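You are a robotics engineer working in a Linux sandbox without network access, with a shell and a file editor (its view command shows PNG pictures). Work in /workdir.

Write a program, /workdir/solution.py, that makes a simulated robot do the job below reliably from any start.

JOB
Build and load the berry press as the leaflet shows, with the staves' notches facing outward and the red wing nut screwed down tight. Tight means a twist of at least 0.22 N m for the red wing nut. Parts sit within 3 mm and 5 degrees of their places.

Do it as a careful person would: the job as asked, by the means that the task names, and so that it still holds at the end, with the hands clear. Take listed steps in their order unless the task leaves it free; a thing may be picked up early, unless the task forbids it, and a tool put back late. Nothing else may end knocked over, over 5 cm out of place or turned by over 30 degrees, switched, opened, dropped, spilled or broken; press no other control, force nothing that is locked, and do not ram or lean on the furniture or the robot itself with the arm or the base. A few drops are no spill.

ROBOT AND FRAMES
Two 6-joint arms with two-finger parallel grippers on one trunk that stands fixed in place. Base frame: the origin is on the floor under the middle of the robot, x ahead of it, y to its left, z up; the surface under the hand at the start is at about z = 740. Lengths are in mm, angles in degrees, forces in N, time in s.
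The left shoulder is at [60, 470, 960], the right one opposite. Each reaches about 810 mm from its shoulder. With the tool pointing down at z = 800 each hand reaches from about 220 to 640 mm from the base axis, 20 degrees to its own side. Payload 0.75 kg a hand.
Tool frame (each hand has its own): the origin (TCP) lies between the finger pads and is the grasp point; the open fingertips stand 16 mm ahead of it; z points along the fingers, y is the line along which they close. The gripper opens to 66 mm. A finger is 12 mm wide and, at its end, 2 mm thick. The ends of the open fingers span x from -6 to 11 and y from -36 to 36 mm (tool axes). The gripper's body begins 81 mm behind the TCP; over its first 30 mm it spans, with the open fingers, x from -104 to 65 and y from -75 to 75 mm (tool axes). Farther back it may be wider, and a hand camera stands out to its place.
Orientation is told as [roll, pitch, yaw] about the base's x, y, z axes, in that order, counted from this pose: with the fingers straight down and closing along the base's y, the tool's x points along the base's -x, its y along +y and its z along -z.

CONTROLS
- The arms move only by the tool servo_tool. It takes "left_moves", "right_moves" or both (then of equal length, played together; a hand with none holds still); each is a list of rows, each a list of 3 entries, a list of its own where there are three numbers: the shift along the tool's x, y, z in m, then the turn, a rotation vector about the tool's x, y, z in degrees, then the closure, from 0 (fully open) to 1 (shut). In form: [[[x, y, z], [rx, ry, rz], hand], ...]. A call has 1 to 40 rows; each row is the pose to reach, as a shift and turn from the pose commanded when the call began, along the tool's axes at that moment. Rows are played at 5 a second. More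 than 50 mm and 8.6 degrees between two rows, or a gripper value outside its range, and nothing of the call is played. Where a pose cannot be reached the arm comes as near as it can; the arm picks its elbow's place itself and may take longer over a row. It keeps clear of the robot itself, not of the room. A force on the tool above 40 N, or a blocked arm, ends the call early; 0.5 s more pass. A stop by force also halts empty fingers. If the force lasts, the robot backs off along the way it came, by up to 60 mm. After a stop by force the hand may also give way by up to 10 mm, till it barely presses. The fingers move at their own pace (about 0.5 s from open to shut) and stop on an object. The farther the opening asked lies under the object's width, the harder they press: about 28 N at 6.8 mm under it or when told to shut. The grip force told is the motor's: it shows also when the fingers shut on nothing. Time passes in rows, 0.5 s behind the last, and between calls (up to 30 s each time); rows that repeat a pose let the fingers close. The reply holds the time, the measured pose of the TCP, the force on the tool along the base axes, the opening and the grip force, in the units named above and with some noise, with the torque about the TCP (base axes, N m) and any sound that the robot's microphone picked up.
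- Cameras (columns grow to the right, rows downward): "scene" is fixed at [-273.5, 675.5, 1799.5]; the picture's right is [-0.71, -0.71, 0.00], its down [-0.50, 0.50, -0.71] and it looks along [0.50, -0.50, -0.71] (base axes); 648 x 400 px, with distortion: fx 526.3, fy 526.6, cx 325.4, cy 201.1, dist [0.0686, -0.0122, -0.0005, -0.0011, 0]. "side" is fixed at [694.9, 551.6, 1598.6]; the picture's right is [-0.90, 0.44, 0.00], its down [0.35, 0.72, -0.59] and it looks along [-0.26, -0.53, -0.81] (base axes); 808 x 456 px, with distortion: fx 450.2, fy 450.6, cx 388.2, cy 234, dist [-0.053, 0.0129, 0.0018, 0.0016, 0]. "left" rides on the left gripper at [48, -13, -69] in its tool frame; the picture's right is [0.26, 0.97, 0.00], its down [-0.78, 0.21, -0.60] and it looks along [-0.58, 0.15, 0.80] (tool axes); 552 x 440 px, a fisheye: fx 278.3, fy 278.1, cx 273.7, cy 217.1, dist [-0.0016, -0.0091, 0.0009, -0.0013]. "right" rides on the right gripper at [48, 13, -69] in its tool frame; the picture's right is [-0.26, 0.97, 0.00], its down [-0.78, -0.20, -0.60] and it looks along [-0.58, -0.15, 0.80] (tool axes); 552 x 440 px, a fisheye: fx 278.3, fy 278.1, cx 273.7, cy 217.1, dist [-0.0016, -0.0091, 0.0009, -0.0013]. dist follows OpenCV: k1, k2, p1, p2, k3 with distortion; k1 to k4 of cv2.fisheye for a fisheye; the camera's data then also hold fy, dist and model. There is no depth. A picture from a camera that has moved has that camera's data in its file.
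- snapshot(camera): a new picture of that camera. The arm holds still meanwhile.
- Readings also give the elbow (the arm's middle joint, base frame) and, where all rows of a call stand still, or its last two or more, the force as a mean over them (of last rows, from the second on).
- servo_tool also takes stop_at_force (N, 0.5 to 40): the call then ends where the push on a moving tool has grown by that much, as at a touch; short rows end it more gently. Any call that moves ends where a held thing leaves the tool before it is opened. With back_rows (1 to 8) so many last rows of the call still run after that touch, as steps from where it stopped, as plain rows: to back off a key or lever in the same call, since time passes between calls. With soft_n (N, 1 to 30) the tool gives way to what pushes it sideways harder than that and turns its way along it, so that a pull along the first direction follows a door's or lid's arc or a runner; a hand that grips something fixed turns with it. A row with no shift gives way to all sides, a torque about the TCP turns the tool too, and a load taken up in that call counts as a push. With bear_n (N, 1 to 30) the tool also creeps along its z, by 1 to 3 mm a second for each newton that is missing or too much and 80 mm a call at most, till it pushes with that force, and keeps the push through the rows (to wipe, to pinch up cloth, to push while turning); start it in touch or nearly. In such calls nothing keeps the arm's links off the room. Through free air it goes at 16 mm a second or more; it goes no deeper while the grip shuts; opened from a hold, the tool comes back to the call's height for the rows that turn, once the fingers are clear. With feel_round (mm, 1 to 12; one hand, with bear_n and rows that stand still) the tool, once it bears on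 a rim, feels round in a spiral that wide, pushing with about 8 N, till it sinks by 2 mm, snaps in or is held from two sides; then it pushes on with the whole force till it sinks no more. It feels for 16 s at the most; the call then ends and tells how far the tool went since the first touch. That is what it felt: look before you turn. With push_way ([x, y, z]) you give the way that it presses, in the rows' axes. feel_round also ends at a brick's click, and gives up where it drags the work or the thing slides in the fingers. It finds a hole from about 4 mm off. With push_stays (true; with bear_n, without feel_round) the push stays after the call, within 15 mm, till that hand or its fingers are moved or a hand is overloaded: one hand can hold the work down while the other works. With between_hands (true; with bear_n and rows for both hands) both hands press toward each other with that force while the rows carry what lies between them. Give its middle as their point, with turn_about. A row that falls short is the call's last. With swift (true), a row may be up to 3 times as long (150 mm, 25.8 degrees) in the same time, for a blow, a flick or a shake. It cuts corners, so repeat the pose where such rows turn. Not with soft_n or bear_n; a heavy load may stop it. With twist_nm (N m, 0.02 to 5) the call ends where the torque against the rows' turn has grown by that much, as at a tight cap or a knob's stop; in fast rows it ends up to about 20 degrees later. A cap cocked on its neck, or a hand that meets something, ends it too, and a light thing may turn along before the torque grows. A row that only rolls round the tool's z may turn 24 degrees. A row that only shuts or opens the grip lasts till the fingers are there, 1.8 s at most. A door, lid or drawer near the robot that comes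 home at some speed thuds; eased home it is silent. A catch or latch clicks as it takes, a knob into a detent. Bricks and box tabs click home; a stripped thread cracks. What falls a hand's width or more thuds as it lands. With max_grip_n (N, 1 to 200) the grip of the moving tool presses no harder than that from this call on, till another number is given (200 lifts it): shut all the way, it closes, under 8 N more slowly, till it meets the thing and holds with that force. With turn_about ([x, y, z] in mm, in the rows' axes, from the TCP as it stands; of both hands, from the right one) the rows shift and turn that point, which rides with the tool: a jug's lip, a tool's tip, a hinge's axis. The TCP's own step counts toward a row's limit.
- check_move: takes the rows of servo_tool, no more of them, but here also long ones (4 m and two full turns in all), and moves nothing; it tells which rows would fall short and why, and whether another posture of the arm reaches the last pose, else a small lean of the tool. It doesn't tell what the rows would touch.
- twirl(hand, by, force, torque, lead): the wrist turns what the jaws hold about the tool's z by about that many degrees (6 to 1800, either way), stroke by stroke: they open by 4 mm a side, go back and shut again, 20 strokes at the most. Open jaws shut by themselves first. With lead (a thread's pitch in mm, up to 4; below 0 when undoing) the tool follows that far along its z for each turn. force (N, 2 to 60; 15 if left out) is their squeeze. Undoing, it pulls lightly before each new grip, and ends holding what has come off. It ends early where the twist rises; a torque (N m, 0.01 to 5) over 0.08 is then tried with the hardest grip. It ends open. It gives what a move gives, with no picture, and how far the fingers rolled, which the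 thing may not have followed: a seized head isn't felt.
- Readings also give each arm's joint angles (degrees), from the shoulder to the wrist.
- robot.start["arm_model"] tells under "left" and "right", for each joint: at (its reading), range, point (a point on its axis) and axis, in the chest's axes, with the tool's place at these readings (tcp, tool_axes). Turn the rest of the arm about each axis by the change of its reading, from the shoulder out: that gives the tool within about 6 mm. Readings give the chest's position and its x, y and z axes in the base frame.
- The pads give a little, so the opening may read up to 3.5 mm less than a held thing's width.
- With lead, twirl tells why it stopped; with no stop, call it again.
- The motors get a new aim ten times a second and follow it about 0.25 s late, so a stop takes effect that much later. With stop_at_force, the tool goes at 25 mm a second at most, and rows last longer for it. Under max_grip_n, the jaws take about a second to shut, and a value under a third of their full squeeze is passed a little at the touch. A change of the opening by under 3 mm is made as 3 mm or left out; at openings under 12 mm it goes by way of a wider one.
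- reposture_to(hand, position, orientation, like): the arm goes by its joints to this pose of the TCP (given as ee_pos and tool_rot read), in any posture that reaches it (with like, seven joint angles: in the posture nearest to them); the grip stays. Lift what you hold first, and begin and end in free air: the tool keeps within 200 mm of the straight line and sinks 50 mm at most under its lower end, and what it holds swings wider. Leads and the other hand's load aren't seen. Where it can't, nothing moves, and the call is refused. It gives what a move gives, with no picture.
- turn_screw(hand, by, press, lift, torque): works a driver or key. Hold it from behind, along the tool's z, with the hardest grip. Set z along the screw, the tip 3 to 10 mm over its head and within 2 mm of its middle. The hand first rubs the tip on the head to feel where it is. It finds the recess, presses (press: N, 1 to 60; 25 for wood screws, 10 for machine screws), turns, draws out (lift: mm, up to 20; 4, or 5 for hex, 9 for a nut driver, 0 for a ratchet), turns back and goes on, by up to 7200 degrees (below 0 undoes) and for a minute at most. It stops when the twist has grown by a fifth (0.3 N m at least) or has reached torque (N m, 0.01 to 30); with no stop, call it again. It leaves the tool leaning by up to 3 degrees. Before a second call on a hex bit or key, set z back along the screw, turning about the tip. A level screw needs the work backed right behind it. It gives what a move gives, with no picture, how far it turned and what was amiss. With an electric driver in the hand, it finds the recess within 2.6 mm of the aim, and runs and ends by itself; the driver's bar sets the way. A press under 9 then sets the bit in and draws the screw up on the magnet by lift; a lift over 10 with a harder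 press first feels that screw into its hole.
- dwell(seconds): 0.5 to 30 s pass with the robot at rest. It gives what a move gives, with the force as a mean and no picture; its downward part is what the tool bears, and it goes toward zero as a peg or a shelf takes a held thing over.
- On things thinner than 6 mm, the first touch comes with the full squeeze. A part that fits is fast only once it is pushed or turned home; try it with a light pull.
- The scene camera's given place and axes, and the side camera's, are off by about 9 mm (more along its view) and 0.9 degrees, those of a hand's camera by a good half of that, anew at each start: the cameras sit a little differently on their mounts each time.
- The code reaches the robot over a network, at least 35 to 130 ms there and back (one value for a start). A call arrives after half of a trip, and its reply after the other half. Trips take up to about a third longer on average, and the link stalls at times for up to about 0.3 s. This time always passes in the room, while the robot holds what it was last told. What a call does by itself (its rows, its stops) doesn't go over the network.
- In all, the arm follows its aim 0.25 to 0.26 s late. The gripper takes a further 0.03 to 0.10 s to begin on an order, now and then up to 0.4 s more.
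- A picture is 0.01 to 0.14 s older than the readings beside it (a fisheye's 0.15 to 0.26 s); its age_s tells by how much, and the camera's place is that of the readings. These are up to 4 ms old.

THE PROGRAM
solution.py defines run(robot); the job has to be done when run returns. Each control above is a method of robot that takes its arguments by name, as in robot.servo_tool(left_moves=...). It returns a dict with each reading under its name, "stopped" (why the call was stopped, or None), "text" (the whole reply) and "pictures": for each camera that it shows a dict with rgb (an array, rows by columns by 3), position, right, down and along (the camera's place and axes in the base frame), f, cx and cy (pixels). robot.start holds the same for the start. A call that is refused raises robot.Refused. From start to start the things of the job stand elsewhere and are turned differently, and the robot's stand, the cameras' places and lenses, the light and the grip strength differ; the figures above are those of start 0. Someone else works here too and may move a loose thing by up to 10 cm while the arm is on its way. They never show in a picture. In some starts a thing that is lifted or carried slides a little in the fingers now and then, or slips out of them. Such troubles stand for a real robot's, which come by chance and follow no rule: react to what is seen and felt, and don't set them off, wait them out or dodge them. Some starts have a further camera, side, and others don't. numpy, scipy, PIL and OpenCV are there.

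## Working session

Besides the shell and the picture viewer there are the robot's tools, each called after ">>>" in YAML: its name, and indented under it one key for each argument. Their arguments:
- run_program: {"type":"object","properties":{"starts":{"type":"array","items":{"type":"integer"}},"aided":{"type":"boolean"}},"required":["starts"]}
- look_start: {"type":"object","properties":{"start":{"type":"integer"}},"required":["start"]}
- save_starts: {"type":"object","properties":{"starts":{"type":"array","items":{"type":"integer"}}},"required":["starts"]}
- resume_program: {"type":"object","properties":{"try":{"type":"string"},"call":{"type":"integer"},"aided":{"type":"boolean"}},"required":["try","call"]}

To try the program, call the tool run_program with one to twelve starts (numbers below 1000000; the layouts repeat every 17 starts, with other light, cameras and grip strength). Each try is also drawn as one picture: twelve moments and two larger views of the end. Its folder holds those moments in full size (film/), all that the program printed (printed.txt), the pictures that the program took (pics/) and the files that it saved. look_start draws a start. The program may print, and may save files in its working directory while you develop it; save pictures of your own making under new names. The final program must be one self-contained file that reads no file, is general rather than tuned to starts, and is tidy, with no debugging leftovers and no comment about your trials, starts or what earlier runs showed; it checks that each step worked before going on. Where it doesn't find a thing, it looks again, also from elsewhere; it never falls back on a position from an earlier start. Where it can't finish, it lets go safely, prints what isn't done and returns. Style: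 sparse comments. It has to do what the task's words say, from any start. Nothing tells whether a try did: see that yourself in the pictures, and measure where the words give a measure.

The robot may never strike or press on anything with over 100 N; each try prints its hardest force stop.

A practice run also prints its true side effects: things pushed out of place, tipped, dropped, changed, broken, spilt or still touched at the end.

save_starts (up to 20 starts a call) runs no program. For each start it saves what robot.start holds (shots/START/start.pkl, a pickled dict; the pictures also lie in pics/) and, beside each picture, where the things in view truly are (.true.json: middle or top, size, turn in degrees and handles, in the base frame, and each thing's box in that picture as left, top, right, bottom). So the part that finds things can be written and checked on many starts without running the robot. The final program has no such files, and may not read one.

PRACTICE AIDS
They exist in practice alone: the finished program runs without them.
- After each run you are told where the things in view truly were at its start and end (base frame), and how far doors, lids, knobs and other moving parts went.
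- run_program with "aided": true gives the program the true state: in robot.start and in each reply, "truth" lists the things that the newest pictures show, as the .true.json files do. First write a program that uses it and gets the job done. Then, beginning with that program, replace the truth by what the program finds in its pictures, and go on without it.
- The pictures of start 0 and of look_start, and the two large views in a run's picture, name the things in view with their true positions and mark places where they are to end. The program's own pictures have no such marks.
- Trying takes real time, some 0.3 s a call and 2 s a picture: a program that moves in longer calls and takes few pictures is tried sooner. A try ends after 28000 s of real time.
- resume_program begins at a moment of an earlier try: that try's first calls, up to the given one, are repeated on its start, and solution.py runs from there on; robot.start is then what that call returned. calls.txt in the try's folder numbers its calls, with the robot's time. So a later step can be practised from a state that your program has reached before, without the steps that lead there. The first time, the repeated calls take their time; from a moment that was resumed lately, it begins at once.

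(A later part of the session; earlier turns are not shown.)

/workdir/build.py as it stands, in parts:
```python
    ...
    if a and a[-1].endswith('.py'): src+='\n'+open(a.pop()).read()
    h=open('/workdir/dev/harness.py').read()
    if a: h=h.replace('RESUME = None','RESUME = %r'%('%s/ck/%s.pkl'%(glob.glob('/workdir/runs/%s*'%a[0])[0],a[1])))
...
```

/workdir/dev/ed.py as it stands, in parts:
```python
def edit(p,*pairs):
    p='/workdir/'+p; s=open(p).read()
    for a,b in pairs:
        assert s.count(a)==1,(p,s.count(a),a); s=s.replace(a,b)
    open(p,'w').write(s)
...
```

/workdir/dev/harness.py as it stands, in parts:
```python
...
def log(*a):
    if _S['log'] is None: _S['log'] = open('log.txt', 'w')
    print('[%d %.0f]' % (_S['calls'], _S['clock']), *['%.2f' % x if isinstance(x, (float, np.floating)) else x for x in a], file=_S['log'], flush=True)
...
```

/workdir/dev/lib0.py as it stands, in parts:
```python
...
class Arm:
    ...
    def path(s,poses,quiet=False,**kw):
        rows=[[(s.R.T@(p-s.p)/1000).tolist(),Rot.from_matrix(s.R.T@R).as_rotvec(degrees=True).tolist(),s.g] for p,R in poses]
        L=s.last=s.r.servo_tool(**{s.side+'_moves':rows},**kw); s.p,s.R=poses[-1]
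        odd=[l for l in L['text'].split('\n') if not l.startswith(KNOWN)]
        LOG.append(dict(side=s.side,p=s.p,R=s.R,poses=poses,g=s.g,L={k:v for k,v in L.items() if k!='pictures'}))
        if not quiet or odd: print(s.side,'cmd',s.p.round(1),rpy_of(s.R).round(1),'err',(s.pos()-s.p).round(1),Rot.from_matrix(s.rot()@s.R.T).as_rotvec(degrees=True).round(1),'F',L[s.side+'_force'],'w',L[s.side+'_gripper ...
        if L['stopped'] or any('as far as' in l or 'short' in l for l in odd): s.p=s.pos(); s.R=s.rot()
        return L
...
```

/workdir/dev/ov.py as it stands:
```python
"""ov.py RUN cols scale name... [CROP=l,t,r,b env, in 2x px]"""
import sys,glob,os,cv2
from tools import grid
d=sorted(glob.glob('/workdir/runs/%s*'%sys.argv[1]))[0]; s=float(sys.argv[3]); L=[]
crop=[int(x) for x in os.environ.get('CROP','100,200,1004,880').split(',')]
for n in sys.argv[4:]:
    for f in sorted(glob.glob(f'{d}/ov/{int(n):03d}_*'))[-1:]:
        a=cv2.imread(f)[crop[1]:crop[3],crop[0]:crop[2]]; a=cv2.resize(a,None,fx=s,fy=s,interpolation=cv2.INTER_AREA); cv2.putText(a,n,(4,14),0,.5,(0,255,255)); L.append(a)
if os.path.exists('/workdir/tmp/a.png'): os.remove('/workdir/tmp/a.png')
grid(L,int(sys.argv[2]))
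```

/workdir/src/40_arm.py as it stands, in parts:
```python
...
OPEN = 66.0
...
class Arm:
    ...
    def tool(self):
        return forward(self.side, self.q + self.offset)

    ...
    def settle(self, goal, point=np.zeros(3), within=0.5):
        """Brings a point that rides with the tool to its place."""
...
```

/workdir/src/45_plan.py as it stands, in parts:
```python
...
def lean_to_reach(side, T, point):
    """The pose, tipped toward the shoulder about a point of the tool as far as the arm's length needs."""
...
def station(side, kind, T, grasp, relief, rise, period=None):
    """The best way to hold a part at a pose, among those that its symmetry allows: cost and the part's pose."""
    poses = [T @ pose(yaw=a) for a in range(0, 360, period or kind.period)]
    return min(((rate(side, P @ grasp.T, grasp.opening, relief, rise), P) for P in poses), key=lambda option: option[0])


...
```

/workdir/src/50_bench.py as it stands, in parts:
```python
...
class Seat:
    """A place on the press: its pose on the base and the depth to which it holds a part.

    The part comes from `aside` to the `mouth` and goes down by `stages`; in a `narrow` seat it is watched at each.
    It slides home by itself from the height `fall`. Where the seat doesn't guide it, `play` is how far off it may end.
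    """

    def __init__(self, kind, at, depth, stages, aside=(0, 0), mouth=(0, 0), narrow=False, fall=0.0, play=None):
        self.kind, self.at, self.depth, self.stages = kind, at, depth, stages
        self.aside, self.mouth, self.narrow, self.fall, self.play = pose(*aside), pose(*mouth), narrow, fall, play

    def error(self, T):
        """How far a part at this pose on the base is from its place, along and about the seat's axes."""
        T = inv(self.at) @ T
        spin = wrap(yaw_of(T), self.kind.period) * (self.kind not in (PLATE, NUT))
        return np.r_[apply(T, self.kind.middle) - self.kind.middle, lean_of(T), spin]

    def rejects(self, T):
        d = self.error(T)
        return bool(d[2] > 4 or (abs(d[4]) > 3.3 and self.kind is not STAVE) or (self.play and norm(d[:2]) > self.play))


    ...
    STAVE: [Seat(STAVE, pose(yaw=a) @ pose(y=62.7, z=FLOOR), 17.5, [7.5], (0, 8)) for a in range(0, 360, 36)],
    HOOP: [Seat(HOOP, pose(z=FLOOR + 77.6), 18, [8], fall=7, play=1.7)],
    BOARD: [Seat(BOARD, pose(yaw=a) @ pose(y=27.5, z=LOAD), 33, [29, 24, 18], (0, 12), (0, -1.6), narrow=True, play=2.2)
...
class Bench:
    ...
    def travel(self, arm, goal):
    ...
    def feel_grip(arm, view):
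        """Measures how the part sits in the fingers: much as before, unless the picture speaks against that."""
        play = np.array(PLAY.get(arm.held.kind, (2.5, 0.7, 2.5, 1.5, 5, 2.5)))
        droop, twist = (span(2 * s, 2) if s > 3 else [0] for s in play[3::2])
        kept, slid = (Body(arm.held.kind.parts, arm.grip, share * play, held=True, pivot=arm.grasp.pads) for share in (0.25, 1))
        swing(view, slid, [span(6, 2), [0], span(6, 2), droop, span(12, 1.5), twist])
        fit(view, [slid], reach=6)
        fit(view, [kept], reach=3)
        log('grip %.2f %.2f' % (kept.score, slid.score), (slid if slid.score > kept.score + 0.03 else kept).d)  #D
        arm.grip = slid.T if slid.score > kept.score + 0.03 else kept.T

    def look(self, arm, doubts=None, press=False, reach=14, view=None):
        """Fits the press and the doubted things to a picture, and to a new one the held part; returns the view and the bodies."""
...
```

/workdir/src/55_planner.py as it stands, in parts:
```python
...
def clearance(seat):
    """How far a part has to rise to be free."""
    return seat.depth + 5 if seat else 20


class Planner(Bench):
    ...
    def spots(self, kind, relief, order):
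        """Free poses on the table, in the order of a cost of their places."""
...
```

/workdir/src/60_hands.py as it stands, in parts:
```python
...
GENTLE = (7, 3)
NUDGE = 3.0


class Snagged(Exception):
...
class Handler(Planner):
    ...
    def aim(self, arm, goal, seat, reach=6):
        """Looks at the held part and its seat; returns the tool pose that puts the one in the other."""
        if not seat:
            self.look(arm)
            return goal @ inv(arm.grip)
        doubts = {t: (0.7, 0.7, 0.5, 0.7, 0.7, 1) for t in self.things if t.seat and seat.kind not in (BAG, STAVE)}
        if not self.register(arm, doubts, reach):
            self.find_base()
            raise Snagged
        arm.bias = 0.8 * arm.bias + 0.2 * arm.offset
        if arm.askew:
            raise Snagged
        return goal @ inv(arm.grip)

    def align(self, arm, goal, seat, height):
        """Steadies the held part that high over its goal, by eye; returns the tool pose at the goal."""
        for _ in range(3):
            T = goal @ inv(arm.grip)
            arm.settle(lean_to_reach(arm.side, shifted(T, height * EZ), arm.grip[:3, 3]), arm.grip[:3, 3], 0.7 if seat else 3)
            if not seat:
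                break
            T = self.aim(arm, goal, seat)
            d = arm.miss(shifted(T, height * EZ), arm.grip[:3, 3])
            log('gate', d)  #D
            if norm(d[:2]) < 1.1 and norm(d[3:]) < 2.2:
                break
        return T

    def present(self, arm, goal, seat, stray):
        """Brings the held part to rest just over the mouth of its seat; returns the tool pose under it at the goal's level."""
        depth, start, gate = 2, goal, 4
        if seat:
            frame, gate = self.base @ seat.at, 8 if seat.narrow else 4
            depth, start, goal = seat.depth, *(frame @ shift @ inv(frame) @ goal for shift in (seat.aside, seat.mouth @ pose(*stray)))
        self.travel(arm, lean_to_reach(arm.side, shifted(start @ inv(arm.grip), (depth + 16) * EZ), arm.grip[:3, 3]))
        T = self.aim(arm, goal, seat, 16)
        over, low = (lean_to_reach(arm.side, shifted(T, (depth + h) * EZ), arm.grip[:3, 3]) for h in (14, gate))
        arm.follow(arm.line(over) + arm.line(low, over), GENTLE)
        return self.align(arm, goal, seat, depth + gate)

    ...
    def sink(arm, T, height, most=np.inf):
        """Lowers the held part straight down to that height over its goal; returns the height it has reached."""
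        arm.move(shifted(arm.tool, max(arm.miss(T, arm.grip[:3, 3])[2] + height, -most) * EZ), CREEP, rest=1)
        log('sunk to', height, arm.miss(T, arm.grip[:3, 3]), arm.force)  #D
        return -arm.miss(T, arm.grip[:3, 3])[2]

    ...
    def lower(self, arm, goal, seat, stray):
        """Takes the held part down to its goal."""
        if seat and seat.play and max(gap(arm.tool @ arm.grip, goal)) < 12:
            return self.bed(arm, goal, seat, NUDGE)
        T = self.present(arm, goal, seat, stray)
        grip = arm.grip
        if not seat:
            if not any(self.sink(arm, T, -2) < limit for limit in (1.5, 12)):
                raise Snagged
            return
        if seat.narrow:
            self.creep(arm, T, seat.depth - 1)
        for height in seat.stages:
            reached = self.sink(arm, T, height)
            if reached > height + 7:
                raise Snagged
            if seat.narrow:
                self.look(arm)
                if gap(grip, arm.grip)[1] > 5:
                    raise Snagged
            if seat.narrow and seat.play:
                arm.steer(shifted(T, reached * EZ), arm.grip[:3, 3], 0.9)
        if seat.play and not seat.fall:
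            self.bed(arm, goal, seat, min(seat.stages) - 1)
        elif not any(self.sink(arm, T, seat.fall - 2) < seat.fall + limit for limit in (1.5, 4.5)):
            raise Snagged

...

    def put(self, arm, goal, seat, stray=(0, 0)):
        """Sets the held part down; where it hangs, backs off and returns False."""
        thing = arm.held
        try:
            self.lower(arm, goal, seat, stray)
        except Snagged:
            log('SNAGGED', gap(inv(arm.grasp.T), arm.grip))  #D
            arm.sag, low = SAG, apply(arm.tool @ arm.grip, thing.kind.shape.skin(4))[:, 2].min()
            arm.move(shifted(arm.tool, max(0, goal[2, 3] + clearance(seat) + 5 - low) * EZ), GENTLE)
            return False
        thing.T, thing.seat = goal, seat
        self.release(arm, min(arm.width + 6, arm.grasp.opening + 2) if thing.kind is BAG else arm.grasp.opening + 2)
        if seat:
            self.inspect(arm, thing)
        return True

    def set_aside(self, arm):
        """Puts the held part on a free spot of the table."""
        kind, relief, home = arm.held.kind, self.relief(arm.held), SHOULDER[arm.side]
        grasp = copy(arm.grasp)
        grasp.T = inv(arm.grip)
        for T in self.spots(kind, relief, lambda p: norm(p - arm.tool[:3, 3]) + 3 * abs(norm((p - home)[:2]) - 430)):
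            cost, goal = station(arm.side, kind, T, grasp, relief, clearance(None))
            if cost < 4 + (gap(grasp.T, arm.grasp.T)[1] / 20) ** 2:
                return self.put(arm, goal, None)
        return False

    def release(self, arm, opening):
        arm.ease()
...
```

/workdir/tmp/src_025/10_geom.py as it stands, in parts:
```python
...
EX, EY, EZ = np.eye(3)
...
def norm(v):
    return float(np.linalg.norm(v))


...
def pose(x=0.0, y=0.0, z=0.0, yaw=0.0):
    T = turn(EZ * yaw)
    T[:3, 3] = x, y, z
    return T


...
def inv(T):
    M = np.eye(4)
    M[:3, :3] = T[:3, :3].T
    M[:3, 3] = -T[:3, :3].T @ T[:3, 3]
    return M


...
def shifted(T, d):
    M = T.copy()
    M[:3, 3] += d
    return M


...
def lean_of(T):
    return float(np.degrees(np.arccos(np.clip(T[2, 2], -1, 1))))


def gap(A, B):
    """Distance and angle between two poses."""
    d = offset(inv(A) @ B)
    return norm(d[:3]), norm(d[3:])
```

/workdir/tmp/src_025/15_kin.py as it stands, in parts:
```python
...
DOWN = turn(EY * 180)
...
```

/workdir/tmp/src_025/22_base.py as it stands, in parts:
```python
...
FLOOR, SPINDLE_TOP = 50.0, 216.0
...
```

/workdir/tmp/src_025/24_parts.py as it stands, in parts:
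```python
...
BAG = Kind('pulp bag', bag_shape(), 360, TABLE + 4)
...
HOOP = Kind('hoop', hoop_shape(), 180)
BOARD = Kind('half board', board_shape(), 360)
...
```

```bash
cd /workdir && rm -rf tmp/src_026 && cp -r src tmp/src_026 && cat > tmp/e1.py <<'E'
import sys; sys.path.insert(0,'/workdir/dev')
from ed import *
H='/workdir/src/60_hands.py'; B='/workdir/src/50_bench.py'
edit(B,("Seat(HOOP, pose(z=FLOOR + 77.6), 18, [8], fall=7, play=1.7)","Seat(HOOP, pose(z=FLOOR + 77.6), 18, [], fall=10.5, play=1.7)"),
("""        log('grip %.2f %.2f' % (kept.score, slid.score), (slid if slid.score > kept.score + 0.03 else kept).d)  #D
        arm.grip = slid.T if slid.score > kept.score + 0.03 else kept.T
""","""        best = slid if slid.score > max(kept.score + 0.03, 0.32) else kept
        log('grip %.2f %.2f' % (kept.score, slid.score), best.d)  #D
        arm.grip = best.T
"""),
("in a `narrow` seat it is watched at each.","into a `narrow` one it creeps."))
edit(H,("NUDGE = 3.0\n","NUDGE = 3.0\nSLACK = {BAG: 6, HOOP: 4}  # the fingers may open no wider between these and the staves\n"),
("""        if not seat:
            self.look(arm)
            return goal @ inv(arm.grip)
        doubts""","        doubts"),
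("""            arm.settle(lean_to_reach(arm.side, shifted(T, height * EZ), arm.grip[:3, 3]), arm.grip[:3, 3], 0.7 if seat else 3)
            if not seat:
                break
""","""            arm.settle(lean_to_reach(arm.side, shifted(T, height * EZ), arm.grip[:3, 3]), arm.grip[:3, 3], 0.7)
"""),
("""        depth, start, gate = 2, goal, 4
        if seat:
            frame, gate = self.base @ seat.at, 8 if seat.narrow else 4
            depth, start, goal = seat.depth, *(frame @ shift @ inv(frame) @ goal for shift in (seat.aside, seat.mouth @ pose(*stray)))
""","""        frame, depth, gate = self.base @ seat.at, seat.depth, 8 if seat.narrow else 4
        start, goal = (frame @ shift @ inv(frame) @ goal for shift in (seat.aside, seat.mouth @ pose(*stray)))
"""),
("""        if seat and seat.play and max(gap(arm.tool @ arm.grip, goal)) < 12:""","""        if seat.play and max(gap(arm.tool @ arm.grip, goal)) < 12:"""),
("""        if not seat:
            if not any(self.sink(arm, T, -2) < limit for limit in (1.5, 12)):
                raise Snagged
            return
""",""),
("""            if seat.narrow:
                self.look(arm)
                if gap(grip, arm.grip)[1] > 5:
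                    raise Snagged
            if seat.narrow and seat.play:
                arm.steer""","""            if seat.kind is BOARD:
                self.look(arm)
                if gap(grip, arm.grip)[1] > 5:
                    raise Snagged
                arm.steer"""),
("""    def put(self, arm, goal, seat, stray=(0, 0)):""","""    def stand(self, arm, goal):
        \"\"\"Takes the held part down to a place on the table.\"\"\"
        T, point = goal @ inv(arm.grip), arm.grip[:3, 3]
        self.travel(arm, lean_to_reach(arm.side, shifted(T, 18 * EZ), point))
        arm.settle(lean_to_reach(arm.side, shifted(T, 8 * EZ), point), point, 3)
        if not any(self.sink(arm, T, -2) < limit for limit in (1.5, 14)):
            raise Snagged

    def put(self, arm, goal, seat, stray=(0, 0)):"""),
("""            self.lower(arm, goal, seat, stray)
""","""            if seat:
                self.lower(arm, goal, seat, stray)
            else:
                self.stand(arm, goal)
"""),
("min(arm.width + 6, arm.grasp.opening + 2) if thing.kind is BAG else arm.grasp.opening + 2)","min(arm.width + SLACK.get(thing.kind, OPEN), arm.grasp.opening + 2))"),
("""        grasp = copy(arm.grasp)
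        grasp.T = inv(arm.grip)
        for T in self.spots(kind, relief, lambda p: norm(p - arm.tool[:3, 3]) + 3 * abs(norm((p - home)[:2]) - 430)):
            cost, goal = station(arm.side, kind, T, grasp, relief, clearance(None))
            if cost < 4 + (gap(grasp.T, arm.grasp.T)[1] / 20) ** 2:
                return self.put(arm, goal, None)
        return False
""","""        grasp = copy(arm.grasp)
        for grasp.T, most in product((inv(arm.grip), arm.grasp.T), (4, 12)):
            for T in self.spots(kind, relief, lambda p: norm(p - arm.tool[:3, 3]) + 3 * abs(norm((p - home)[:2]) - 430)):
                cost, goal = station(arm.side, kind, T, grasp, relief, clearance(None))
                if cost < most + (lean_of(grasp.T @ DOWN) / 30) ** 2:
                    arm.grip = inv(grasp.T)
                    return self.put(arm, goal, None)
        return False
"""))
E
python3 tmp/e1.py && python3 build.py && python3 dev/names.py; W=170 ./lg 026_start49 | awk '/plan plate/{f=1} f' | head -50
```

```text
[754 1120] plan plate 0 cost 5.2 17 [10]
[754 1120] move right 8 lean 40 [510.9 -180.7 740] [392.1 105.1 901.7] True
[755 1125] arrived [1 1 1.7 0.1 -0.1 -0.2]
[756 1125] sight plate score 0.57 merit 0.56 [0.5 0.8 0 0 0 0] [-0.2 -0.4 -1.2 -0.1 0.3 0]
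[757 1126] settled [0.5 -0.2 1.1 0.2 -0.2 0]
[759 1129] settled [-0.1 -1 -0.8 -0.5 0.6 0.2]
[760 1130] gripped 31.50 31.60 33.40 [0.3 1.5 0.8 0.4 -0.6 0.2]
[762 1137] arrived [-2.4 -0.5 -10.4 -0.8 0.5 0]
[763 1137] grip 0.61 0.62 [0.1 -0.1 -1 -0.2 1.7 0]
[763 1137] aim 0.58 [-1.6 -0.5 -0.3 0.1 -0.2 0.2]
[770 1147] settled [0.3 -0.5 3.9 0.3 -0.4 0.1]
[771 1147] grip 0.61 0.61 [0.3 0 -0.1 0.1 0.1 0]
[771 1147] aim 0.58 [-0.1 -0.6 -0.2 0.2 -0.3 0.2]
[771 1147] gate [0.2 -0.2 4.2 0.1 -0.2 -0.1]
[772 1149] sunk to 53.30 [0.4 0.5 -53.3 0.1 -0.2 0] [1 2.5 3.1]
[773 1150] sunk to 49 [0.6 -0.3 -51.7 -0.1 -0.2 -0.1] [0.5 2.3 7.2]
[774 1150] grip 0.51 0.60 [0.4 -0.2 0 0.1 3.7 0]
[775 1151] sunk to 43 [1.5 0.3 -41.2 0.2 -0.4 -0.2] [-1.3 -0.7 3.5]
[776 1151] grip 0.50 0.61 [-0.1 0.1 0.3 -0.3 4.4 0.2]
[776 1151] SNAGGED (2.481564948777464, 9.838283556072216)
[778 1156] arrived [-1.8 -0.3 -14.4 -1.5 0.7 -0.1]
[779 1156] grip 0.55 0.55 [-0.1 0.1 -0.1 0.1 -0.1 0]
[779 1156] aim 0.63 [-0.5 -0.5 -0.7 0 -0.2 0.2]
[782 1160] settled [0.2 0.6 1.8 0 -0.4 0.1]
[783 1160] grip 0.56 0.21 [0 0 0 0.1 0 0]
[783 1160] aim 0.62 [0.2 -0.5 0.1 0.2 0.1 0]
[783 1160] gate [0.1 1 1.7 -0.2 -0.6 0.1]
[784 1162] sunk to 53.30 [-0.1 1 -57 -0.3 -0.7 0.3] [-3.7 -7.6 -1.5]
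[785 1164] settled [-0.1 -0.3 -3 -0.4 -0.5 0]
[786 1165] sunk to 53.30 [0.2 0.4 -54.8 -0.4 -0.7 0.2] [-2.2 -4.4 -0.8]
[786 1165] settled [0.2 0.4 0 -0.4 -0.7 0.2]
[787 1166] sunk to 53.30 [0.3 0.4 -54.6 -0.4 -0.7 0.1] [-2.9 -4.1 3.2]
[787 1166] settled [0.3 0.4 0 -0.4 -0.7 0.1]
[788 1167] sunk to 53.30 [0.2 0.2 -54.5 -0.5 -0.6 0.2] [3.2 3 4.9]
[788 1167] settled [0.2 0.2 0 -0.5 -0.6 0.2]
[789 1168] sunk to 49 [0.9 0.3 -50.9 -0.7 -0.5 0] [2 3.3 5.6]
[790 1168] grip 0.25 0.26 [-0.1 0 0 0 0.9 0]
[791 1170] sunk to 43 [0.7 -0.5 -43.3 -0.7 -0.6 0.1] [0.3 -1 4.5]
[792 1170] grip 0.18 0.29 [2.2 0.1 4.9 -0.3 11.3 0.3]
[792 1170] SNAGGED (6.320243369052038, 21.814431819587313)
[799 1190] arrived [-3.6 1.6 7.8 -0.2 -1.2 -0.1]
[799 1190] END real 1899Traceback (most recent call last):
  File "/workdir/tmp/e1.py", line 4, in <module>
    edit(B,("Seat(HOOP, pose(z=FLOOR + 77.6), 18, [8], fall=7, play=1.7)","Seat(HOOP, pose(z=FLOOR + 77.6), 18, [], fall=10.5, play=1.7)"),
    ~~~~^^^^^^^^^^^^^^^^^^^^^^^^^^^^^^^^^^^^^^^^^^^^^^^^^^^^^^^^^^^^^^^^^^^^^^^^^^^^^^^^^^^^^^^^^^^^^^^^^^^^^^^^^^^^^^^^^^^^^^^^^^^^^^^^^^^
    ("""        log('grip %.2f %.2f' % (kept.score, slid.score), (slid if slid.score > kept.score + 0.03 else kept).d)  #D
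    ^^^^^^^^^^^^^^^^^^^^^^^^^^^^^^^^^^^^^^^^^^^^^^^^^^^^^^^^^^^^^^^^^^^^^^^^^^^^^^^^^^^^^^^^^^^^^^^^^^^^^^^^^^^^^^^^^^^^^^
    ...<4 lines>...
    """),
    ^^^^^
    ("in a `narrow` seat it is watched at each.","into a `narrow` one it creeps."))
    ^^^^^^^^^^^^^^^^^^^^^^^^^^^^^^^^^^^^^^^^^^^^^^^^^^^^^^^^^^^^^^^^^^^^^^^^^^^^^^^
  File "/workdir/dev/ed.py", line 2, in edit
    p='/workdir/'+p; s=open(p).read()
                       ~~~~^^^
FileNotFoundError: [Errno 2] No such file or directory: '/workdir//workdir/src/50_bench.py'
```

```bash
cd /workdir && sed -i "s#H='/workdir/src/60_hands.py'; B='/workdir/src/50_bench.py'#H='src/60_hands.py'; B='src/50_bench.py'#" tmp/e1.py && python3 tmp/e1.py && python3 build.py && python3 dev/names.py; W=170 ./lg 026_start53 | awk '/plan wing/{f=1} f' | head -24;  W=170 ./lg 026_start53 | grep -B6 -A8 "LOST block"
```

```text
2108 lines
undefined ['.__dict__', '.passed']
unused ['EX', 'camera_pose', 'persistent_id', 'persistent_load', 'reducer_override']
[769 1194] plan wing nut 0 cost 6.0 25 [19]
[769 1194] move right 2 lean 12 [518.3 -267.2 740] [255.9 100 740] False
[770 1198] arrived [-2.9 -0.6 4.8 0 -1 0.2]
[771 1201] arrived [0.5 1.1 0.9 0 -0.1 -0.1]
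[772 1201] sight wing nut score 0.56 merit 0.50 [1.6 1.6 0 0 0 0.6] [0.8 0.6 -0.7 0 -0.3 0]
[774 1204] settled [-0.2 -0.6 -0.3 0.3 -0.1 -0.1]
[776 1207] settled [0.6 0.8 0.3 0 -0.1 0.1]
[777 1208] gripped 33.60 33.20 30.30 [-0.5 -0.7 -0.2 -0.1 0 -0.1]
[779 1214] arrived [-3.8 -2.1 -4.6 -0.8 0.4 0.2]
[780 1214] grip 0.46 0.48 [-0.7 0 1.1 0 -1.1 -0.1]
[781 1216] settled [-0.6 1.3 1.7 0.1 -0.3 0.2]
[782 1217] SHORT ["right hand out of reach, approached as far as the arm can: row 2 (row 2: the arm would meet the robot's body; short by 3.0 mm and 0.0 degrees)"]
[783 1218] sunk to -2 [-0.9 0.6 -2.5 -0.2 -0.2 0.2] [1.5 7.4 -2]
[784 1219] SHORT ["right hand out of reach, approached as far as the arm can: row 3 (row 3: the arm would meet the robot's body; short by 5.0 mm and 0.0 degrees)"]
[785 1220] sunk to -2 [-0.4 2 -1.2 0.2 -0.3 0.3] [-3.7 -13.7 0.5]
[789 1225] plan wing nut 0 cost 1.3 25 [38]
[789 1225] move left 0 lean 0 [255.9 100 740] [458.8 178.4 935] True
[790 1231] arrived [-0.3 0.2 4.7 -0.3 -0.9 0]
[791 1235] arrived [0.9 -0.9 1.8 -0.1 0 -0.1]
[792 1235] sight wing nut score 0.56 merit 0.45 [-6.4 -0.8 0 0 0 1.4] [-0.4 2.9 -1.8 -0.1 -0.4 0]
[794 1238] settled [-0.5 0.3 1.4 0.4 0.3 0]
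[795 1240] settled [0.5 -0.8 1.3 -0.2 -0.1 -0.2]
[796 1241] gripped 33.60 33.20 30.60 [-0.6 0.6 -1.2 0.1 0.1 0]
[798 1247] arrived [0.6 1.8 -1.9 0.2 0 0.4]
[642 987] sunk to -2 [-0.1 -0.4 -0.7 0 0.1 -0.1] [-3.7 -9.4 7.2]
[646 993] plan block 0 cost 2.6 10 [63, 20]
[646 993] move left 0 lean 0 [325 60 740] [462 154.6 865.7] True
[647 998] arrived [-1.3 1.4 5 -0.2 -1.2 0.3]
[648 1002] arrived [-0.4 -0.6 -0.9 0.1 0.2 0.1]
[649 1002] sight block score 0.08 merit 0.00 [8.2 1.1 0 0 0 1.3] [-0.5 3.6 -0.4 0.1 0 0]
[649 1002] LOST block [325 60 740]
[650 1004] arrived [0.8 0.2 2 -0.3 -0.1 -0.2]
[651 1004] found block [292 103.6 740 0 0 88.2] 0.63
[651 1004] plan block 0 cost 2.9 10 [20, 38]
[651 1004] move left 2 lean 12 [292 103.6 740] [462 154.6 865.7] True
[652 1007] arrived [1.9 -0.6 1.1 -0.3 -0.2 0]
[653 1007] sight block score 0.82 merit 0.70 [-2.5 -2.2 0 0 0 -0.2] [-0.9 1.1 -1.8 0.1 0 0]
[654 1009] settled [-0.1 -0.2 0.6 0 -0.2 0]
[655 1011] settled [0.5 0.2 -0.8 0 0 -0.2]
```

```bash
cd /workdir && for s in 48 49 50 51 52 53; do echo == $s; W=140 ./lg 026_start$s "seated (pulp|half|block|hoop|plate)|mate" | sed -E 's/score //; s/pulp //; s/half //; s/ tilt 0//' | cut -c1-120; done
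```

```text
== 48
[91 170] seated bag 0.69 [0 0.6 0 0 0.9] TRUE [-0.5 0.1 1.4] yaw 1.7 base [-0.1 3.2]
[119 210] mate bag 0.71 [0.1 0.9 0 0 1.3] TRUE [-0.5 0.1 1.4] yaw 1.7 base [-0.1 3.2]
[119 210] seated bag 0.57 [-2.3 -0.2 0 0 -0.7] AMISS TRUE [0.8 -0.1 1.4] yaw -0.3 base [-0.1 3.2]
[350 581] seated hoop 0.58 [0.5 -0.5 0 0 -0.7] TRUE [-0.7 -0.4 -0.6] yaw -0.3 base [-0.1 3.2]
[514 814] seated board 0.81 [-1.1 -1.1 0 0 -0.1] TRUE [-1.6 -0.8 0] yaw 0.7 base [-0.1 3.2]
[576 902] mate board 0.67 [-1.6 1.9 0 0 3] AMISS TRUE [-2.5 2.2 0] yaw 3.7 base [-0.1 3.2]
[576 902] seated board 0.81 [0.8 -2.2 0 0 1.4] AMISS 
[596 927] seated board 0.49 [-0.5 0.9 0 0 0.3] TRUE [-1.5 1.2 0] yaw 0.7 base [-0.1 3.2]
[596 927] mate board 0.52 [0.8 -2.2 0 0 1.4] AMISS 
[612 949] seated hoop 0.48 [0.5 0.4 0 0 -1.1] TRUE [0.3 -0.4 -0.6] yaw 0.7 base [-0.1 3.2]
[661 1019] seated block 0.66 [-0.6 -0.7 0 0 0.2] 
[707 1090] mate block 0.50 [-0.6 -0.7 0 0 0.2] 
[707 1090] seated block 0.65 [-0.8 0.5 0 0 -0.6] TRUE [-0.3 0.5 0.3] yaw -0.3 base [-0.1 3.2]
[746 1143] seated plate 0.55 [0.6 -0.6 0.9 0.2 0] 
== 49
[83 156] seated bag 0.74 [0.8 0 0 0 1.8] TRUE [1.8 -0.5 1.4] yaw 0.5 base [-3.7 -4]
[107 194] seated bag 0.66 [-3.7 1.3 0 0 0.2] AMISS TRUE [-2.5 0.8 1.4] yaw -0.5 base [-3.7 -4]
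[107 194] mate bag 0.53 [0.8 0 0 0 1.8] TRUE [1.8 -0.5 1.4] yaw 0.5 base [-3.7 -4]
[128 222] seated bag 0.84 [-1.4 0.3 0 0 0.2] TRUE [-1.5 0.9 1.4] yaw -0.5 base [-3.7 -4]
[128 222] mate bag 0.73 [0.5 0.2 0 0 1.9] TRUE [1.8 -0.5 1.4] yaw 0.5 base [-3.7 -4]
[373 613] seated hoop 0.56 [0.5 -0.7 0 0 0.2] TRUE [0.2 -1.3 -0.6] yaw -0.5 base [-3.7 -4]
[484 753] seated board 0.55 [1.3 0.2 0 0 -1.5] TRUE [1.8 0.2 0] yaw -2.5 base [-3.7 -4]
[609 915] seated board 0.78 [-2.4 -0.9 0 0 0.3] AMISS TRUE [-2 -0.9 0] yaw 0.5 base [-3.7 -4]
[628 937] seated board 0.76 [-1.9 0.5 0 0 0.4] TRUE [-1.2 1.2 0] yaw 0.5 base [-3.7 -4]
[695 1029] mate board 0.71 [-1.2 1.1 0 0 0.6] TRUE [-1.2 1.2 0] yaw 0.5 base [-3.7 -4]
[695 1029] seated board 0.56 [-0.1 0.2 0 0 -1.9] 
[722 1072] seated block 0.59 [1.4 -0.3 0 0 0.3] 
[754 1120] mate block 0.70 [1.8 -0.7 0 0 0.5] 
[754 1120] seated block 0.69 [0.9 -0.6 0 0 -1] TRUE [1.2 -0.8 0.3] yaw -1.5 base [-3.7 -4]
== 50
[85 164] seated bag 0.72 [0.9 0.2 0 0 0.6] TRUE [0.5 0.1 1.4] yaw 1.3 base [-2.4 4]
[109 201] seated bag 0.58 [-2.1 0 0 0 0] TRUE [-2.7 -1.1 1.4] yaw 0.3 base [-2.4 4]
[109 201] mate bag 0.55 [0.9 0.2 0 0 0.6] TRUE [0.5 0.1 1.4] yaw 1.3 base [-2.4 4]
[334 560] seated hoop 0.52 [0.6 1.4 0 0 1.5] TRUE [0.1 1.6 -0.6] yaw 2.3 base [-2.4 4]
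[638 947] seated board 0.52 [0.1 1.3 0 0 -0.7] TRUE [-0.5 2.1 0] yaw 0.3 base [-2.4 4]
[705 1030] seated board 0.75 [-0.1 -0.8 0 0 -0.1] 
[705 1030] mate board 0.60 [-0.5 1.3 0 0 -0.4] TRUE [-0.5 2.1 0] yaw 0.3 base [-2.4 4]
[725 1055] seated hoop 0.46 [1.6 -1.7 0 0 0.7] AMISS TRUE [0.1 -0.4 -0.6] yaw 1.3 base [-2.4 4]
[748 1082] seated hoop 0.45 [2.1 -1.3 0 0 0.7] AMISS TRUE [1.1 -0.4 -0.6] yaw 1.3 base [-2.4 4]
[772 1110] seated hoop 0.48 [2.4 -0.8 0 0 1] AMISS TRUE [1.1 -0.4 -0.6] yaw 1.3 base [-2.4 4]
[798 1150] seated block 0.77 [-0.9 0 0 0 0.4] TRUE [-1.9 0.3 0.3] yaw 1.3 base [-2.4 4]
[841 1220] seated block 0.68 [-0.2 -0.1 0 0 -0.9] 
[841 1220] mate block 0.70 [-2.7 0.2 0 0 0.2] AMISS TRUE [-1.9 0.3 0.3] yaw 1.3 base [-2.4 4]
[876 1272] seated plate 0.56 [-0.7 -0.6 0.6 0.3 0] 
== 51
[82 163] seated bag 0.78 [1 1.2 0 0 0.9] TRUE [1.6 1.2 1.4] yaw 1.3 base [-5.9 1]
[107 202] mate bag 0.49 [1 1.2 0 0 0.9] TRUE [1.6 1.2 1.4] yaw 1.3 base [-5.9 1]
[107 202] seated bag 0.65 [-2.5 1.7 0 0 0.3] AMISS TRUE [-2.4 1.3 1.4] yaw 0.3 base [-5.9 1]
[125 229] mate bag 0.73 [1 2.1 0 0 2] AMISS TRUE [1.6 1.2 1.4] yaw 1.3 base [-5.9 1]
[125 229] seated bag 0.81 [0.5 0 0 0 1] TRUE [0.5 0 1.4] yaw 1.3 base [-5.9 1]
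[376 630] seated hoop 0.53 [-0.3 -2.6 0 0 -0.2] AMISS TRUE [-0.3 -2.3 -0.6] yaw 0.3 base [-5.9 1]
[399 660] seated hoop 0.48 [-1.9 -0.4 0 0 0.4] AMISS TRUE [-1 -0.2 -0.6] yaw 0.3 base [-5.9 1]
[420 684] seated hoop 0.48 [-1.5 0.2 0 0 0.1] TRUE [-0.9 0.8 -0.6] yaw 0.3 base [-5.9 1]
[482 786] seated board 0.61 [0 -0.1 0 0 0] 
[518 838] mate board 0.65 [0 0.2 0 0 0.2] 
[518 838] seated board 0.70 [0.4 -0.4 0 0 0.4] TRUE [0.2 0 0] yaw 0.3 base [-5.9 1]
[548 890] seated block 0.54 [1.7 0.5 0 0 0] TRUE [2.2 0.6 0.3] yaw -0.7 base [-5.9 1]
[580 937] mate block 0.63 [1.4 0.4 0 0 -1.7] TRUE [2.2 0.6 0.3] yaw -0.7 base [-5.9 1]
[580 937] seated block 0.65 [1 -0.5 0 0 -0.4] 
[613 982] seated plate 0.52 [0.8 -0.7 1.7 0.3 0] 
== 52
[108 207] seated bag 0.68 [-0.2 0.4 0 0 3.1] 
[131 242] mate bag 0.66 [-1.3 1.6 0 0 2.4] 
[131 242] seated bag 0.55 [-2 0.5 0 0 0.2] TRUE [-2.3 -0.2 1.4] yaw -0.1 base [-9.8 10.1]
[487 786] seated hoop 0.54 [-0.5 -0.9 0 0 0.4] 
[547 886] seated board 0.77 [-0.5 -0.1 0 0 -0.2] TRUE [-0.6 0.4 0] yaw 0.9 base [-9.8 10.1]
[602 980] mate board 0.73 [0 -1 0 0 0.5] TRUE [-0.6 0.4 0] yaw 0.9 base [-9.8 10.1]
[602 980] seated board 0.68 [-0.4 0.3 0 0 0.3] 
[632 1022] seated block 0.63 [1.5 1.4 0 0 0.2] 
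[677 1094] mate block 0.67 [0.1 1.4 0 0 0.9] 
[677 1094] seated block 0.64 [-0.5 -0.3 0 0 0] 
[711 1143] seated plate 0.54 [1.1 -0.7 0.9 0.1 0] 
== 53
[77 149] seated bag 0.62 [-1.5 0.5 0 0 -0.2] TRUE [-1 0.6 1.4] yaw -0.6 base [-11.5 -3.3]
[100 181] seated bag 0.57 [1.1 -1.7 0 0 0.1] 
[100 181] mate bag 0.71 [-2 1 0 0 -0.2] AMISS TRUE [-1 0.6 1.4] yaw -0.6 base [-11.5 -3.3]
[338 559] seated hoop 0.52 [0.2 0.9 0 0 -0.1] TRUE [-0.8 0.8 -0.6] yaw -0.6 base [-11.5 -3.3]
[562 865] seated board 0.51 [0.6 -0.8 0 0 0.7] TRUE [1.6 -0.8 0] yaw 0.4 base [-11.5 -3.3]
[628 960] mate board 0.65 [0.7 -0.8 0 0 0.6] TRUE [1.6 -0.8 0] yaw -0.6 base [-11.5 -3.3]
[628 960] seated board 0.69 [0.4 0.1 0 0 -0.6] 
[678 1040] seated block 0.61 [0.5 -0.7 0 0 -0.5] TRUE [1.1 -1.6 0.3] yaw -1.6 base [-11.5 -3.3]
[721 1112] seated block 0.72 [0.1 0.6 0 0 0] 
[721 1112] mate block 0.62 [-0.2 -0.9 0 0 -0.4] TRUE [1.1 -1.6 0.3] yaw -1.6 base [-11.5 -3.3]
[769 1194] seated plate 0.70 [-0.2 -1 2.7 0.5 0] 
```

```bash
cd /workdir && for s in 50 51; do W=150 ./lg 026_start$s | awk '/plan pulp/{n++} n==2' | head -32; done; for s in 48 49 52 53; do W=150 ./lg 026_start$s | awk '/plan pulp/{n++} n>0 && /plan stave/{exit} n>0' | grep "move\|seated"; done
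```

```text
[85 164] plan pulp bag 1 cost 16.0 45 [151]
[85 164] move right 114 lean 24 [227.9 -257.9 744] [271.3 36.7 790] True
[86 170] arrived [1.2 1.5 3.9 0.6 -1.1 0.1]
[87 170] sight pulp bag score 0.75 merit 0.59 [-1.4 0.9 0 0 0 1] [0.4 0.6 3.3 0 0.3 0]
[89 173] settled [-0.5 -0.6 1 -0.2 -0.2 -0.4]
[91 176] settled [-0.5 -1.4 -1.6 -0.1 -0.2 -0.4]
[92 177] gripped 35.90 34.70 21.10 [0 1 1.7 0 0.3 0.4]
[94 185] arrived [-1.1 -2.1 -1.5 -0.3 0.1 0.1]
[95 185] grip 0.67 0.67 [0.2 0.2 -0.3 0 -1.2 0.7]
[95 185] aim 0.74 [0.2 0.8 -0.6 0.1 0 0.2]
[97 188] settled [0.2 0 0.7 0.1 0.1 0]
[98 188] grip 0.66 0.65 [0 0 -0.1 0 -0.1 0]
[98 188] aim 0.74 [0 0.1 0 0 0 0]
[98 188] gate [0.2 -0.1 0.8 0 0 0.1]
[99 190] sunk to 7.50 [-1.5 -1.1 -7.8 0 0.2 0.2] [1.1 1.6 2.9]
[102 194] settled [0.5 -0.4 -1.2 0.2 -0.1 -0.2]
[103 194] grip 0.65 0.65 [-0.1 0 0 0.1 0 0]
[103 194] aim 0.73 [0.1 0 0 0 0 0]
[103 194] gate [0.5 -0.3 -1.2 0.2 -0.1 -0.1]
[104 196] sunk to 0.50 [-0.4 0.4 -1 0.2 0.1 0.1] [1.3 1.9 2.4]
[104 196] settled [-0.4 0.4 0 0.2 0.1 0.1]
[109 201] PLACED pulp bag score 0.67 [-1 -0.7 -3.2 1.9 0.1]
[109 201] seated pulp bag score 0.58 [-2.1 0 0 0 0] TRUE [-2.7 -1.1 1.4] yaw 0.3 tilt 0 base [-2.4 4]
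[109 201] mate pulp bag score 0.55 [0.9 0.2 0 0 0.6] TRUE [0.5 0.1 1.4] yaw 1.3 tilt 0 base [-2.4 4]
[109 201] MARK pulp bag real 363
[109 201] plan stave 8 cost 2.7 54 [26, 29, 29, 27, 31, 27, 25, 26, 27, 31]
[109 201] move left 1 lean 12 [487.8 336.2 748] [320.9 -22.3 790] True
[110 206] arrived [-0.7 0.6 3.5 -0.1 -1.2 0]
[111 209] arrived [1.1 -1.8 -0.8 0.1 -0.1 -0.2]
[112 209] rack [np.float64(4.2), np.float64(3.7)]
[112 209] sight stave score 0.67 merit 0.41 [0.1 0.1 0 -0.8 0.2 0.1] [-0.2 0.8 1.2 -0.2 0 -0.1]
[114 212] settled [0.6 0.2 0.4 0.5 0.2 0.3]
[82 163] plan pulp bag 1 cost 8.4 50 [202]
[82 163] move right 116 lean 35 [340.7 -190 744] [306 62.5 790] True
[83 167] arrived [-0.3 2 -0.2 0.4 -0.1 0.1]
[84 167] sight pulp bag score 0.71 merit 0.49 [2.1 0.1 0 0 0 -0.2] [-0.1 1 2.8 0 0 0]
[85 169] settled [0.5 -0.5 -0.7 0.3 -0.1 0.2]
[86 171] settled [0.3 0.4 -0.5 0.1 -0.1 0]
[87 172] gripped 36.50 34.70 20.10 [-0.2 -0.7 0.4 -0.1 0.1 0.2]
[90 183] arrived [1.4 0.2 -2.5 -0.4 -0.2 0.3]
[91 183] grip 0.55 0.54 [-0.4 -0.1 -0.2 -0.1 -0.3 -1.1]
[91 183] aim 0.60 [-0.6 0.9 0.3 0.2 0.2 0.3]
[94 187] settled [0.2 0.4 0.1 -0.2 0 0]
[95 187] grip 0.51 0.53 [-0.2 0 0 -0.1 -0.2 -0.2]
[95 187] aim 0.56 [0.1 -0.2 -0.5 0.1 0 -0.1]
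[95 187] gate [-0.1 0.5 0.5 -0.5 0 0.3]
[96 190] sunk to 7.50 [-0.1 -0.6 -7.7 -1 0.2 0.2] [0.9 1.7 3]
[96 190] settled [-0.1 -0.6 -1.2 -1 0.2 0.2]
[97 190] grip 0.50 0.53 [-0.1 0 -0.1 -0.2 0.5 -0.5]
[97 190] aim 0.54 [0 0.4 -0.1 0.1 0 -0.1]
[97 190] gate [-0.5 -0.6 -0.8 -0.7 0.4 0.8]
[98 191] sunk to 0.50 [-0.1 -1.2 -2.2 -0.7 0.5 0.5] [-0.6 -1.1 2.5]
[102 195] settled [0.6 -0.6 0.9 0 1.5 -0.4]
[107 202] PLACED pulp bag score 0.68 [-1.2 1.5 -1.1 0.7 0.7]
[107 202] mate pulp bag score 0.49 [1 1.2 0 0 0.9] TRUE [1.6 1.2 1.4] yaw 1.3 tilt 0 base [-5.9 1]
[107 202] seated pulp bag score 0.65 [-2.5 1.7 0 0 0.3] AMISS TRUE [-2.4 1.3 1.4] yaw 0.3 tilt 0 base [-5.9 1]
[58 117] move right 137 lean 35 [292.4 -161.5 744] [416.9 102.3 790] True
[91 170] seated pulp bag score 0.69 [0 0.6 0 0 0.9] TRUE [-0.5 0.1 1.4] yaw 1.7 tilt 0 base [-0.1 3.2]
[91 170] move right 192 lean 35 [362.3 -158.3 744] [358 100 790] True
[119 210] seated pulp bag score 0.57 [-2.3 -0.2 0 0 -0.7] AMISS TRUE [0.8 -0.1 1.4] yaw -0.3 tilt 0 base [-0.1 3.2]
[119 210] move left 210 lean 12 [358.3 97.7 790] [358 100 790] True
[57 114] move right 49 lean 35 [410.9 -130.2 744] [421.4 101.7 790] True
[83 156] seated pulp bag score 0.74 [0.8 0 0 0 1.8] TRUE [1.8 -0.5 1.4] yaw 0.5 tilt 0 base [-3.7 -4]
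[83 156] move right 116 lean 35 [340.9 -129.5 744] [362.8 108.4 790] True
[107 194] seated pulp bag score 0.66 [-3.7 1.3 0 0 0.2] AMISS TRUE [-2.5 0.8 1.4] yaw -0.5 tilt 0 base [-3.7 -4]
[107 194] move left 188 lean 12 [361.1 104.9 790] [362.8 108.4 790] True
[128 222] seated pulp bag score 0.84 [-1.4 0.3 0 0 0.2] TRUE [-1.5 0.9 1.4] yaw -0.5 tilt 0 base [-3.7 -4]
[80 159] move right 139 lean 40 [384.5 -169 744] [442.3 121.1 790] True
[108 207] seated pulp bag score 0.68 [-0.2 0.4 0 0 3.1] 
[108 207] move right 94 lean 35 [453.9 -159.7 744] [384 130.2 790] True
[131 242] seated pulp bag score 0.55 [-2 0.5 0 0 0.2] TRUE [-2.3 -0.2 1.4] yaw -0.1 tilt 0 base [-9.8 10.1]
[54 112] move left 190 lean 24 [349 -55.6 744] [488.1 182.3 790] True
[77 149] seated pulp bag score 0.62 [-1.5 0.5 0 0 -0.2] TRUE [-1 0.6 1.4] yaw -0.6 tilt 0 base [-11.5 -3.3]
[77 149] move left 137 lean 35 [281.4 -37.5 744] [429.6 174.6 790] True
[100 181] seated pulp bag score 0.57 [1.1 -1.7 0 0 0.1] 
[100 181] move left 210 lean 12 [488.8 184.4 790] [488.1 182.3 790] True
```

```bash
cd /workdir/dev && python3 cl.py 026_start50 103 108 | cut -c1-200; python3 cl.py 026_start51 98 106| cut -c1-200; python3 cl.py 026_start49 100 106| cut -c1-200; python3 cl.py 026_start52 124 130| cut -c1-200; CROP=200,200,1004,880 python3 ov.py 026_start50 2 0.7 103 109
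```

```text
103 snap right
104 196 r servo 6 rows to 8 1 14 | -0 1 0 | 1.00  -> 269.0 23.4 852.2 | 1 -23 87 F 1 2 2 T -0.26 0.06 0.12 w 35.9 21.2 
105 196 r servo 1 rows to -5 -2 -7 | 1 -1 -0 | 1.00  -> 268.7 23.3 852.2 | 1 -23 87 F -3 -5 -3 T 0.34 -0.04 -0.01 w 35.9 21.4 
106 198 r servo 3 rows to 0 0 0 | 0 0 0 | 0.37 {'max_grip_n': 200} -> 268.9 23.7 852.4 | 1 -23 87 F 2 2 -2 T -0.22 0.03 0.12 w 41.9 0.1 
107 200 r servo 6 rows to -1 -0 -50 | 0 -0 0 | 0.37  -> 267.3 7.9 893.3 | 2 -23 87 F 6 10 -4 T 0.22 -0.06 -0.09 w 41.9 0.1 
108 201 r servo 3 rows to 0 0 0 | 0 0 0 | 0.00 {'max_grip_n': 200} -> 267.8 6.5 893.8 | 1 -23 87 F 6 11 -2 T 0.00 0.04 -0.02 w 65.9 0.1 
98 191 r servo 3 rows to 2 -1 6 | 0 -0 -0 | 1.00  -> 304.4 41.7 851.1 | 2 -35 96 F -1 -1 2 T -0.17 0.12 0.23 w 36.2 20.1 
99 192 r servo 2 rows to -5 -0 -6 | 0 -0 -1 | 1.00  -> 303.5 41.8 850.7 | 1 -35 97 F -2 -1 -2 T 0.12 -0.04 -0.02 w 36.2 20.4 
100 193 r servo 2 rows to 1 -0 0 | 0 0 0 | 1.00  -> 303.2 41.8 850.5 | 1 -34 97 F -2 -3 -3 T 0.29 -0.16 -0.05 w 36.2 19.9 
101 194 r servo 2 rows to 1 0 0 | 0 0 0 | 1.00  -> 303.2 41.8 850.6 | 1 -34 97 F -2 -1 -2 T 0.16 -0.17 -0.05 w 36.2 20.0 
102 195 r servo 2 rows to -0 -1 -0 | 0 -0 0 | 1.00  -> 303.1 41.8 850.4 | 1 -34 98 F -2 -3 -2 T 0.12 0.10 0.21 w 36.2 20.7 
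103 196 r servo 1 rows to -1 2 2 | -0 0 -1 | 1.00  -> 303.1 41.9 850.4 | 1 -34 98 F -4 -7 -2 T 0.11 -0.05 -0.12 w 36.2 19.5 
104 198 r servo 3 rows to 0 0 0 | 0 0 0 | 0.36 {'max_grip_n': 200} -> 302.7 41.6 850.1 | 1 -34 98 F -4 -5 -0 T 0.20 -0.16 -0.18 w 42.2 0.0 
105 199 r servo 5 rows to -0 1 -50 | 0 0 -0 | 0.36  -> 305.8 17.7 885.3 | 1 -34 98 F 7 11 -4 T 0.19 -0.14 -0.18 w 42.2 0.0 
106 202 r servo 3 rows to 0 0 0 | 0 0 0 | 0.00 {'max_grip_n': 200} -> 304.9 16.9 885.2 | 1 -34 98 F -3 -2 -0 T 0.10 -0.09 -0.12 w 66.0 0.1 
100 snap right
101 186 r servo 3 rows to 4 -0 7 | 0 0 -0 | 1.00  -> 360.4 78.1 848.2 | 3 -31 79 F 1 0 3 T -0.18 0.07 0.17 w 35.9 32.8 
102 187 r servo 2 rows to -7 0 -8 | 0 -1 0 | 1.00  -> 360.1 78.3 848.1 | 3 -31 79 F -4 -3 -3 T 0.34 -0.24 0.03 w 35.9 33.5 
103 188 r servo 1 rows to 0 1 3 | 0 0 -1 | 1.00  -> 360.1 78.3 848.1 | 3 -31 79 F -0 -0 -0 T -0.12 0.22 0.09 w 35.9 33.1 
104 190 r servo 3 rows to 0 0 0 | 0 0 0 | 0.37 {'max_grip_n': 200} -> 360.1 78.4 848.2 | 3 -31 79 F -5 -7 1 T 0.12 0.00 -0.08 w 41.9 0.1 
105 191 r servo 6 rows to -0 2 -50 | 0 -0 -0 | 0.37  -> 354.6 55.1 882.7 | 3 -31 79 F 8 14 -3 T 0.14 -0.16 -0.08 w 41.9 0.0 
106 194 r servo 3 rows to 0 0 0 | 0 0 0 | 0.00 {'max_grip_n': 200} -> 354.5 55.0 882.7 | 3 -31 79 F 0 2 2 T -0.11 0.05 0.01 w 65.9 0.1 
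124 snap right
125 236 r servo 3 rows to 5 -1 5 | 0 0 -0 | 1.00  -> 380.9 116.8 855.0 | 8 -37 73 F 2 2 3 T -0.23 0.07 0.21 w 36.3 32.8 
126 237 r servo 2 rows to -9 -0 -8 | 0 -1 0 | 1.00  -> 381.0 116.8 855.3 | 8 -37 72 F -8 -9 -3 T 0.41 -0.21 -0.02 w 36.3 33.2 
127 238 r servo 1 rows to 2 1 2 | -0 0 -1 | 1.00  -> 380.8 116.8 855.6 | 8 -37 73 F -9 -12 -3 T 0.42 -0.13 -0.04 w 36.3 33.1 
128 239 r servo 3 rows to 0 0 0 | 0 0 0 | 0.36 {'max_grip_n': 200} -> 380.3 117.3 856.0 | 8 -37 73 F -1 -1 1 T -0.15 0.03 0.10 w 42.2 0.0 
129 241 r servo 6 rows to -5 3 -50 | -0 -0 -0 | 0.36  -> 375.6 91.7 887.7 | 8 -36 73 F 12 16 -3 T -0.12 -0.01 0.08 w 42.2 0.0 
130 242 r servo 3 rows to 0 0 0 | 0 0 0 | 0.00 {'max_grip_n': 200} -> 376.0 91.3 888.2 | 8 -37 73 F 5 7 -4 T 0.11 -0.25 -0.11 w 66.0 0.2 
```

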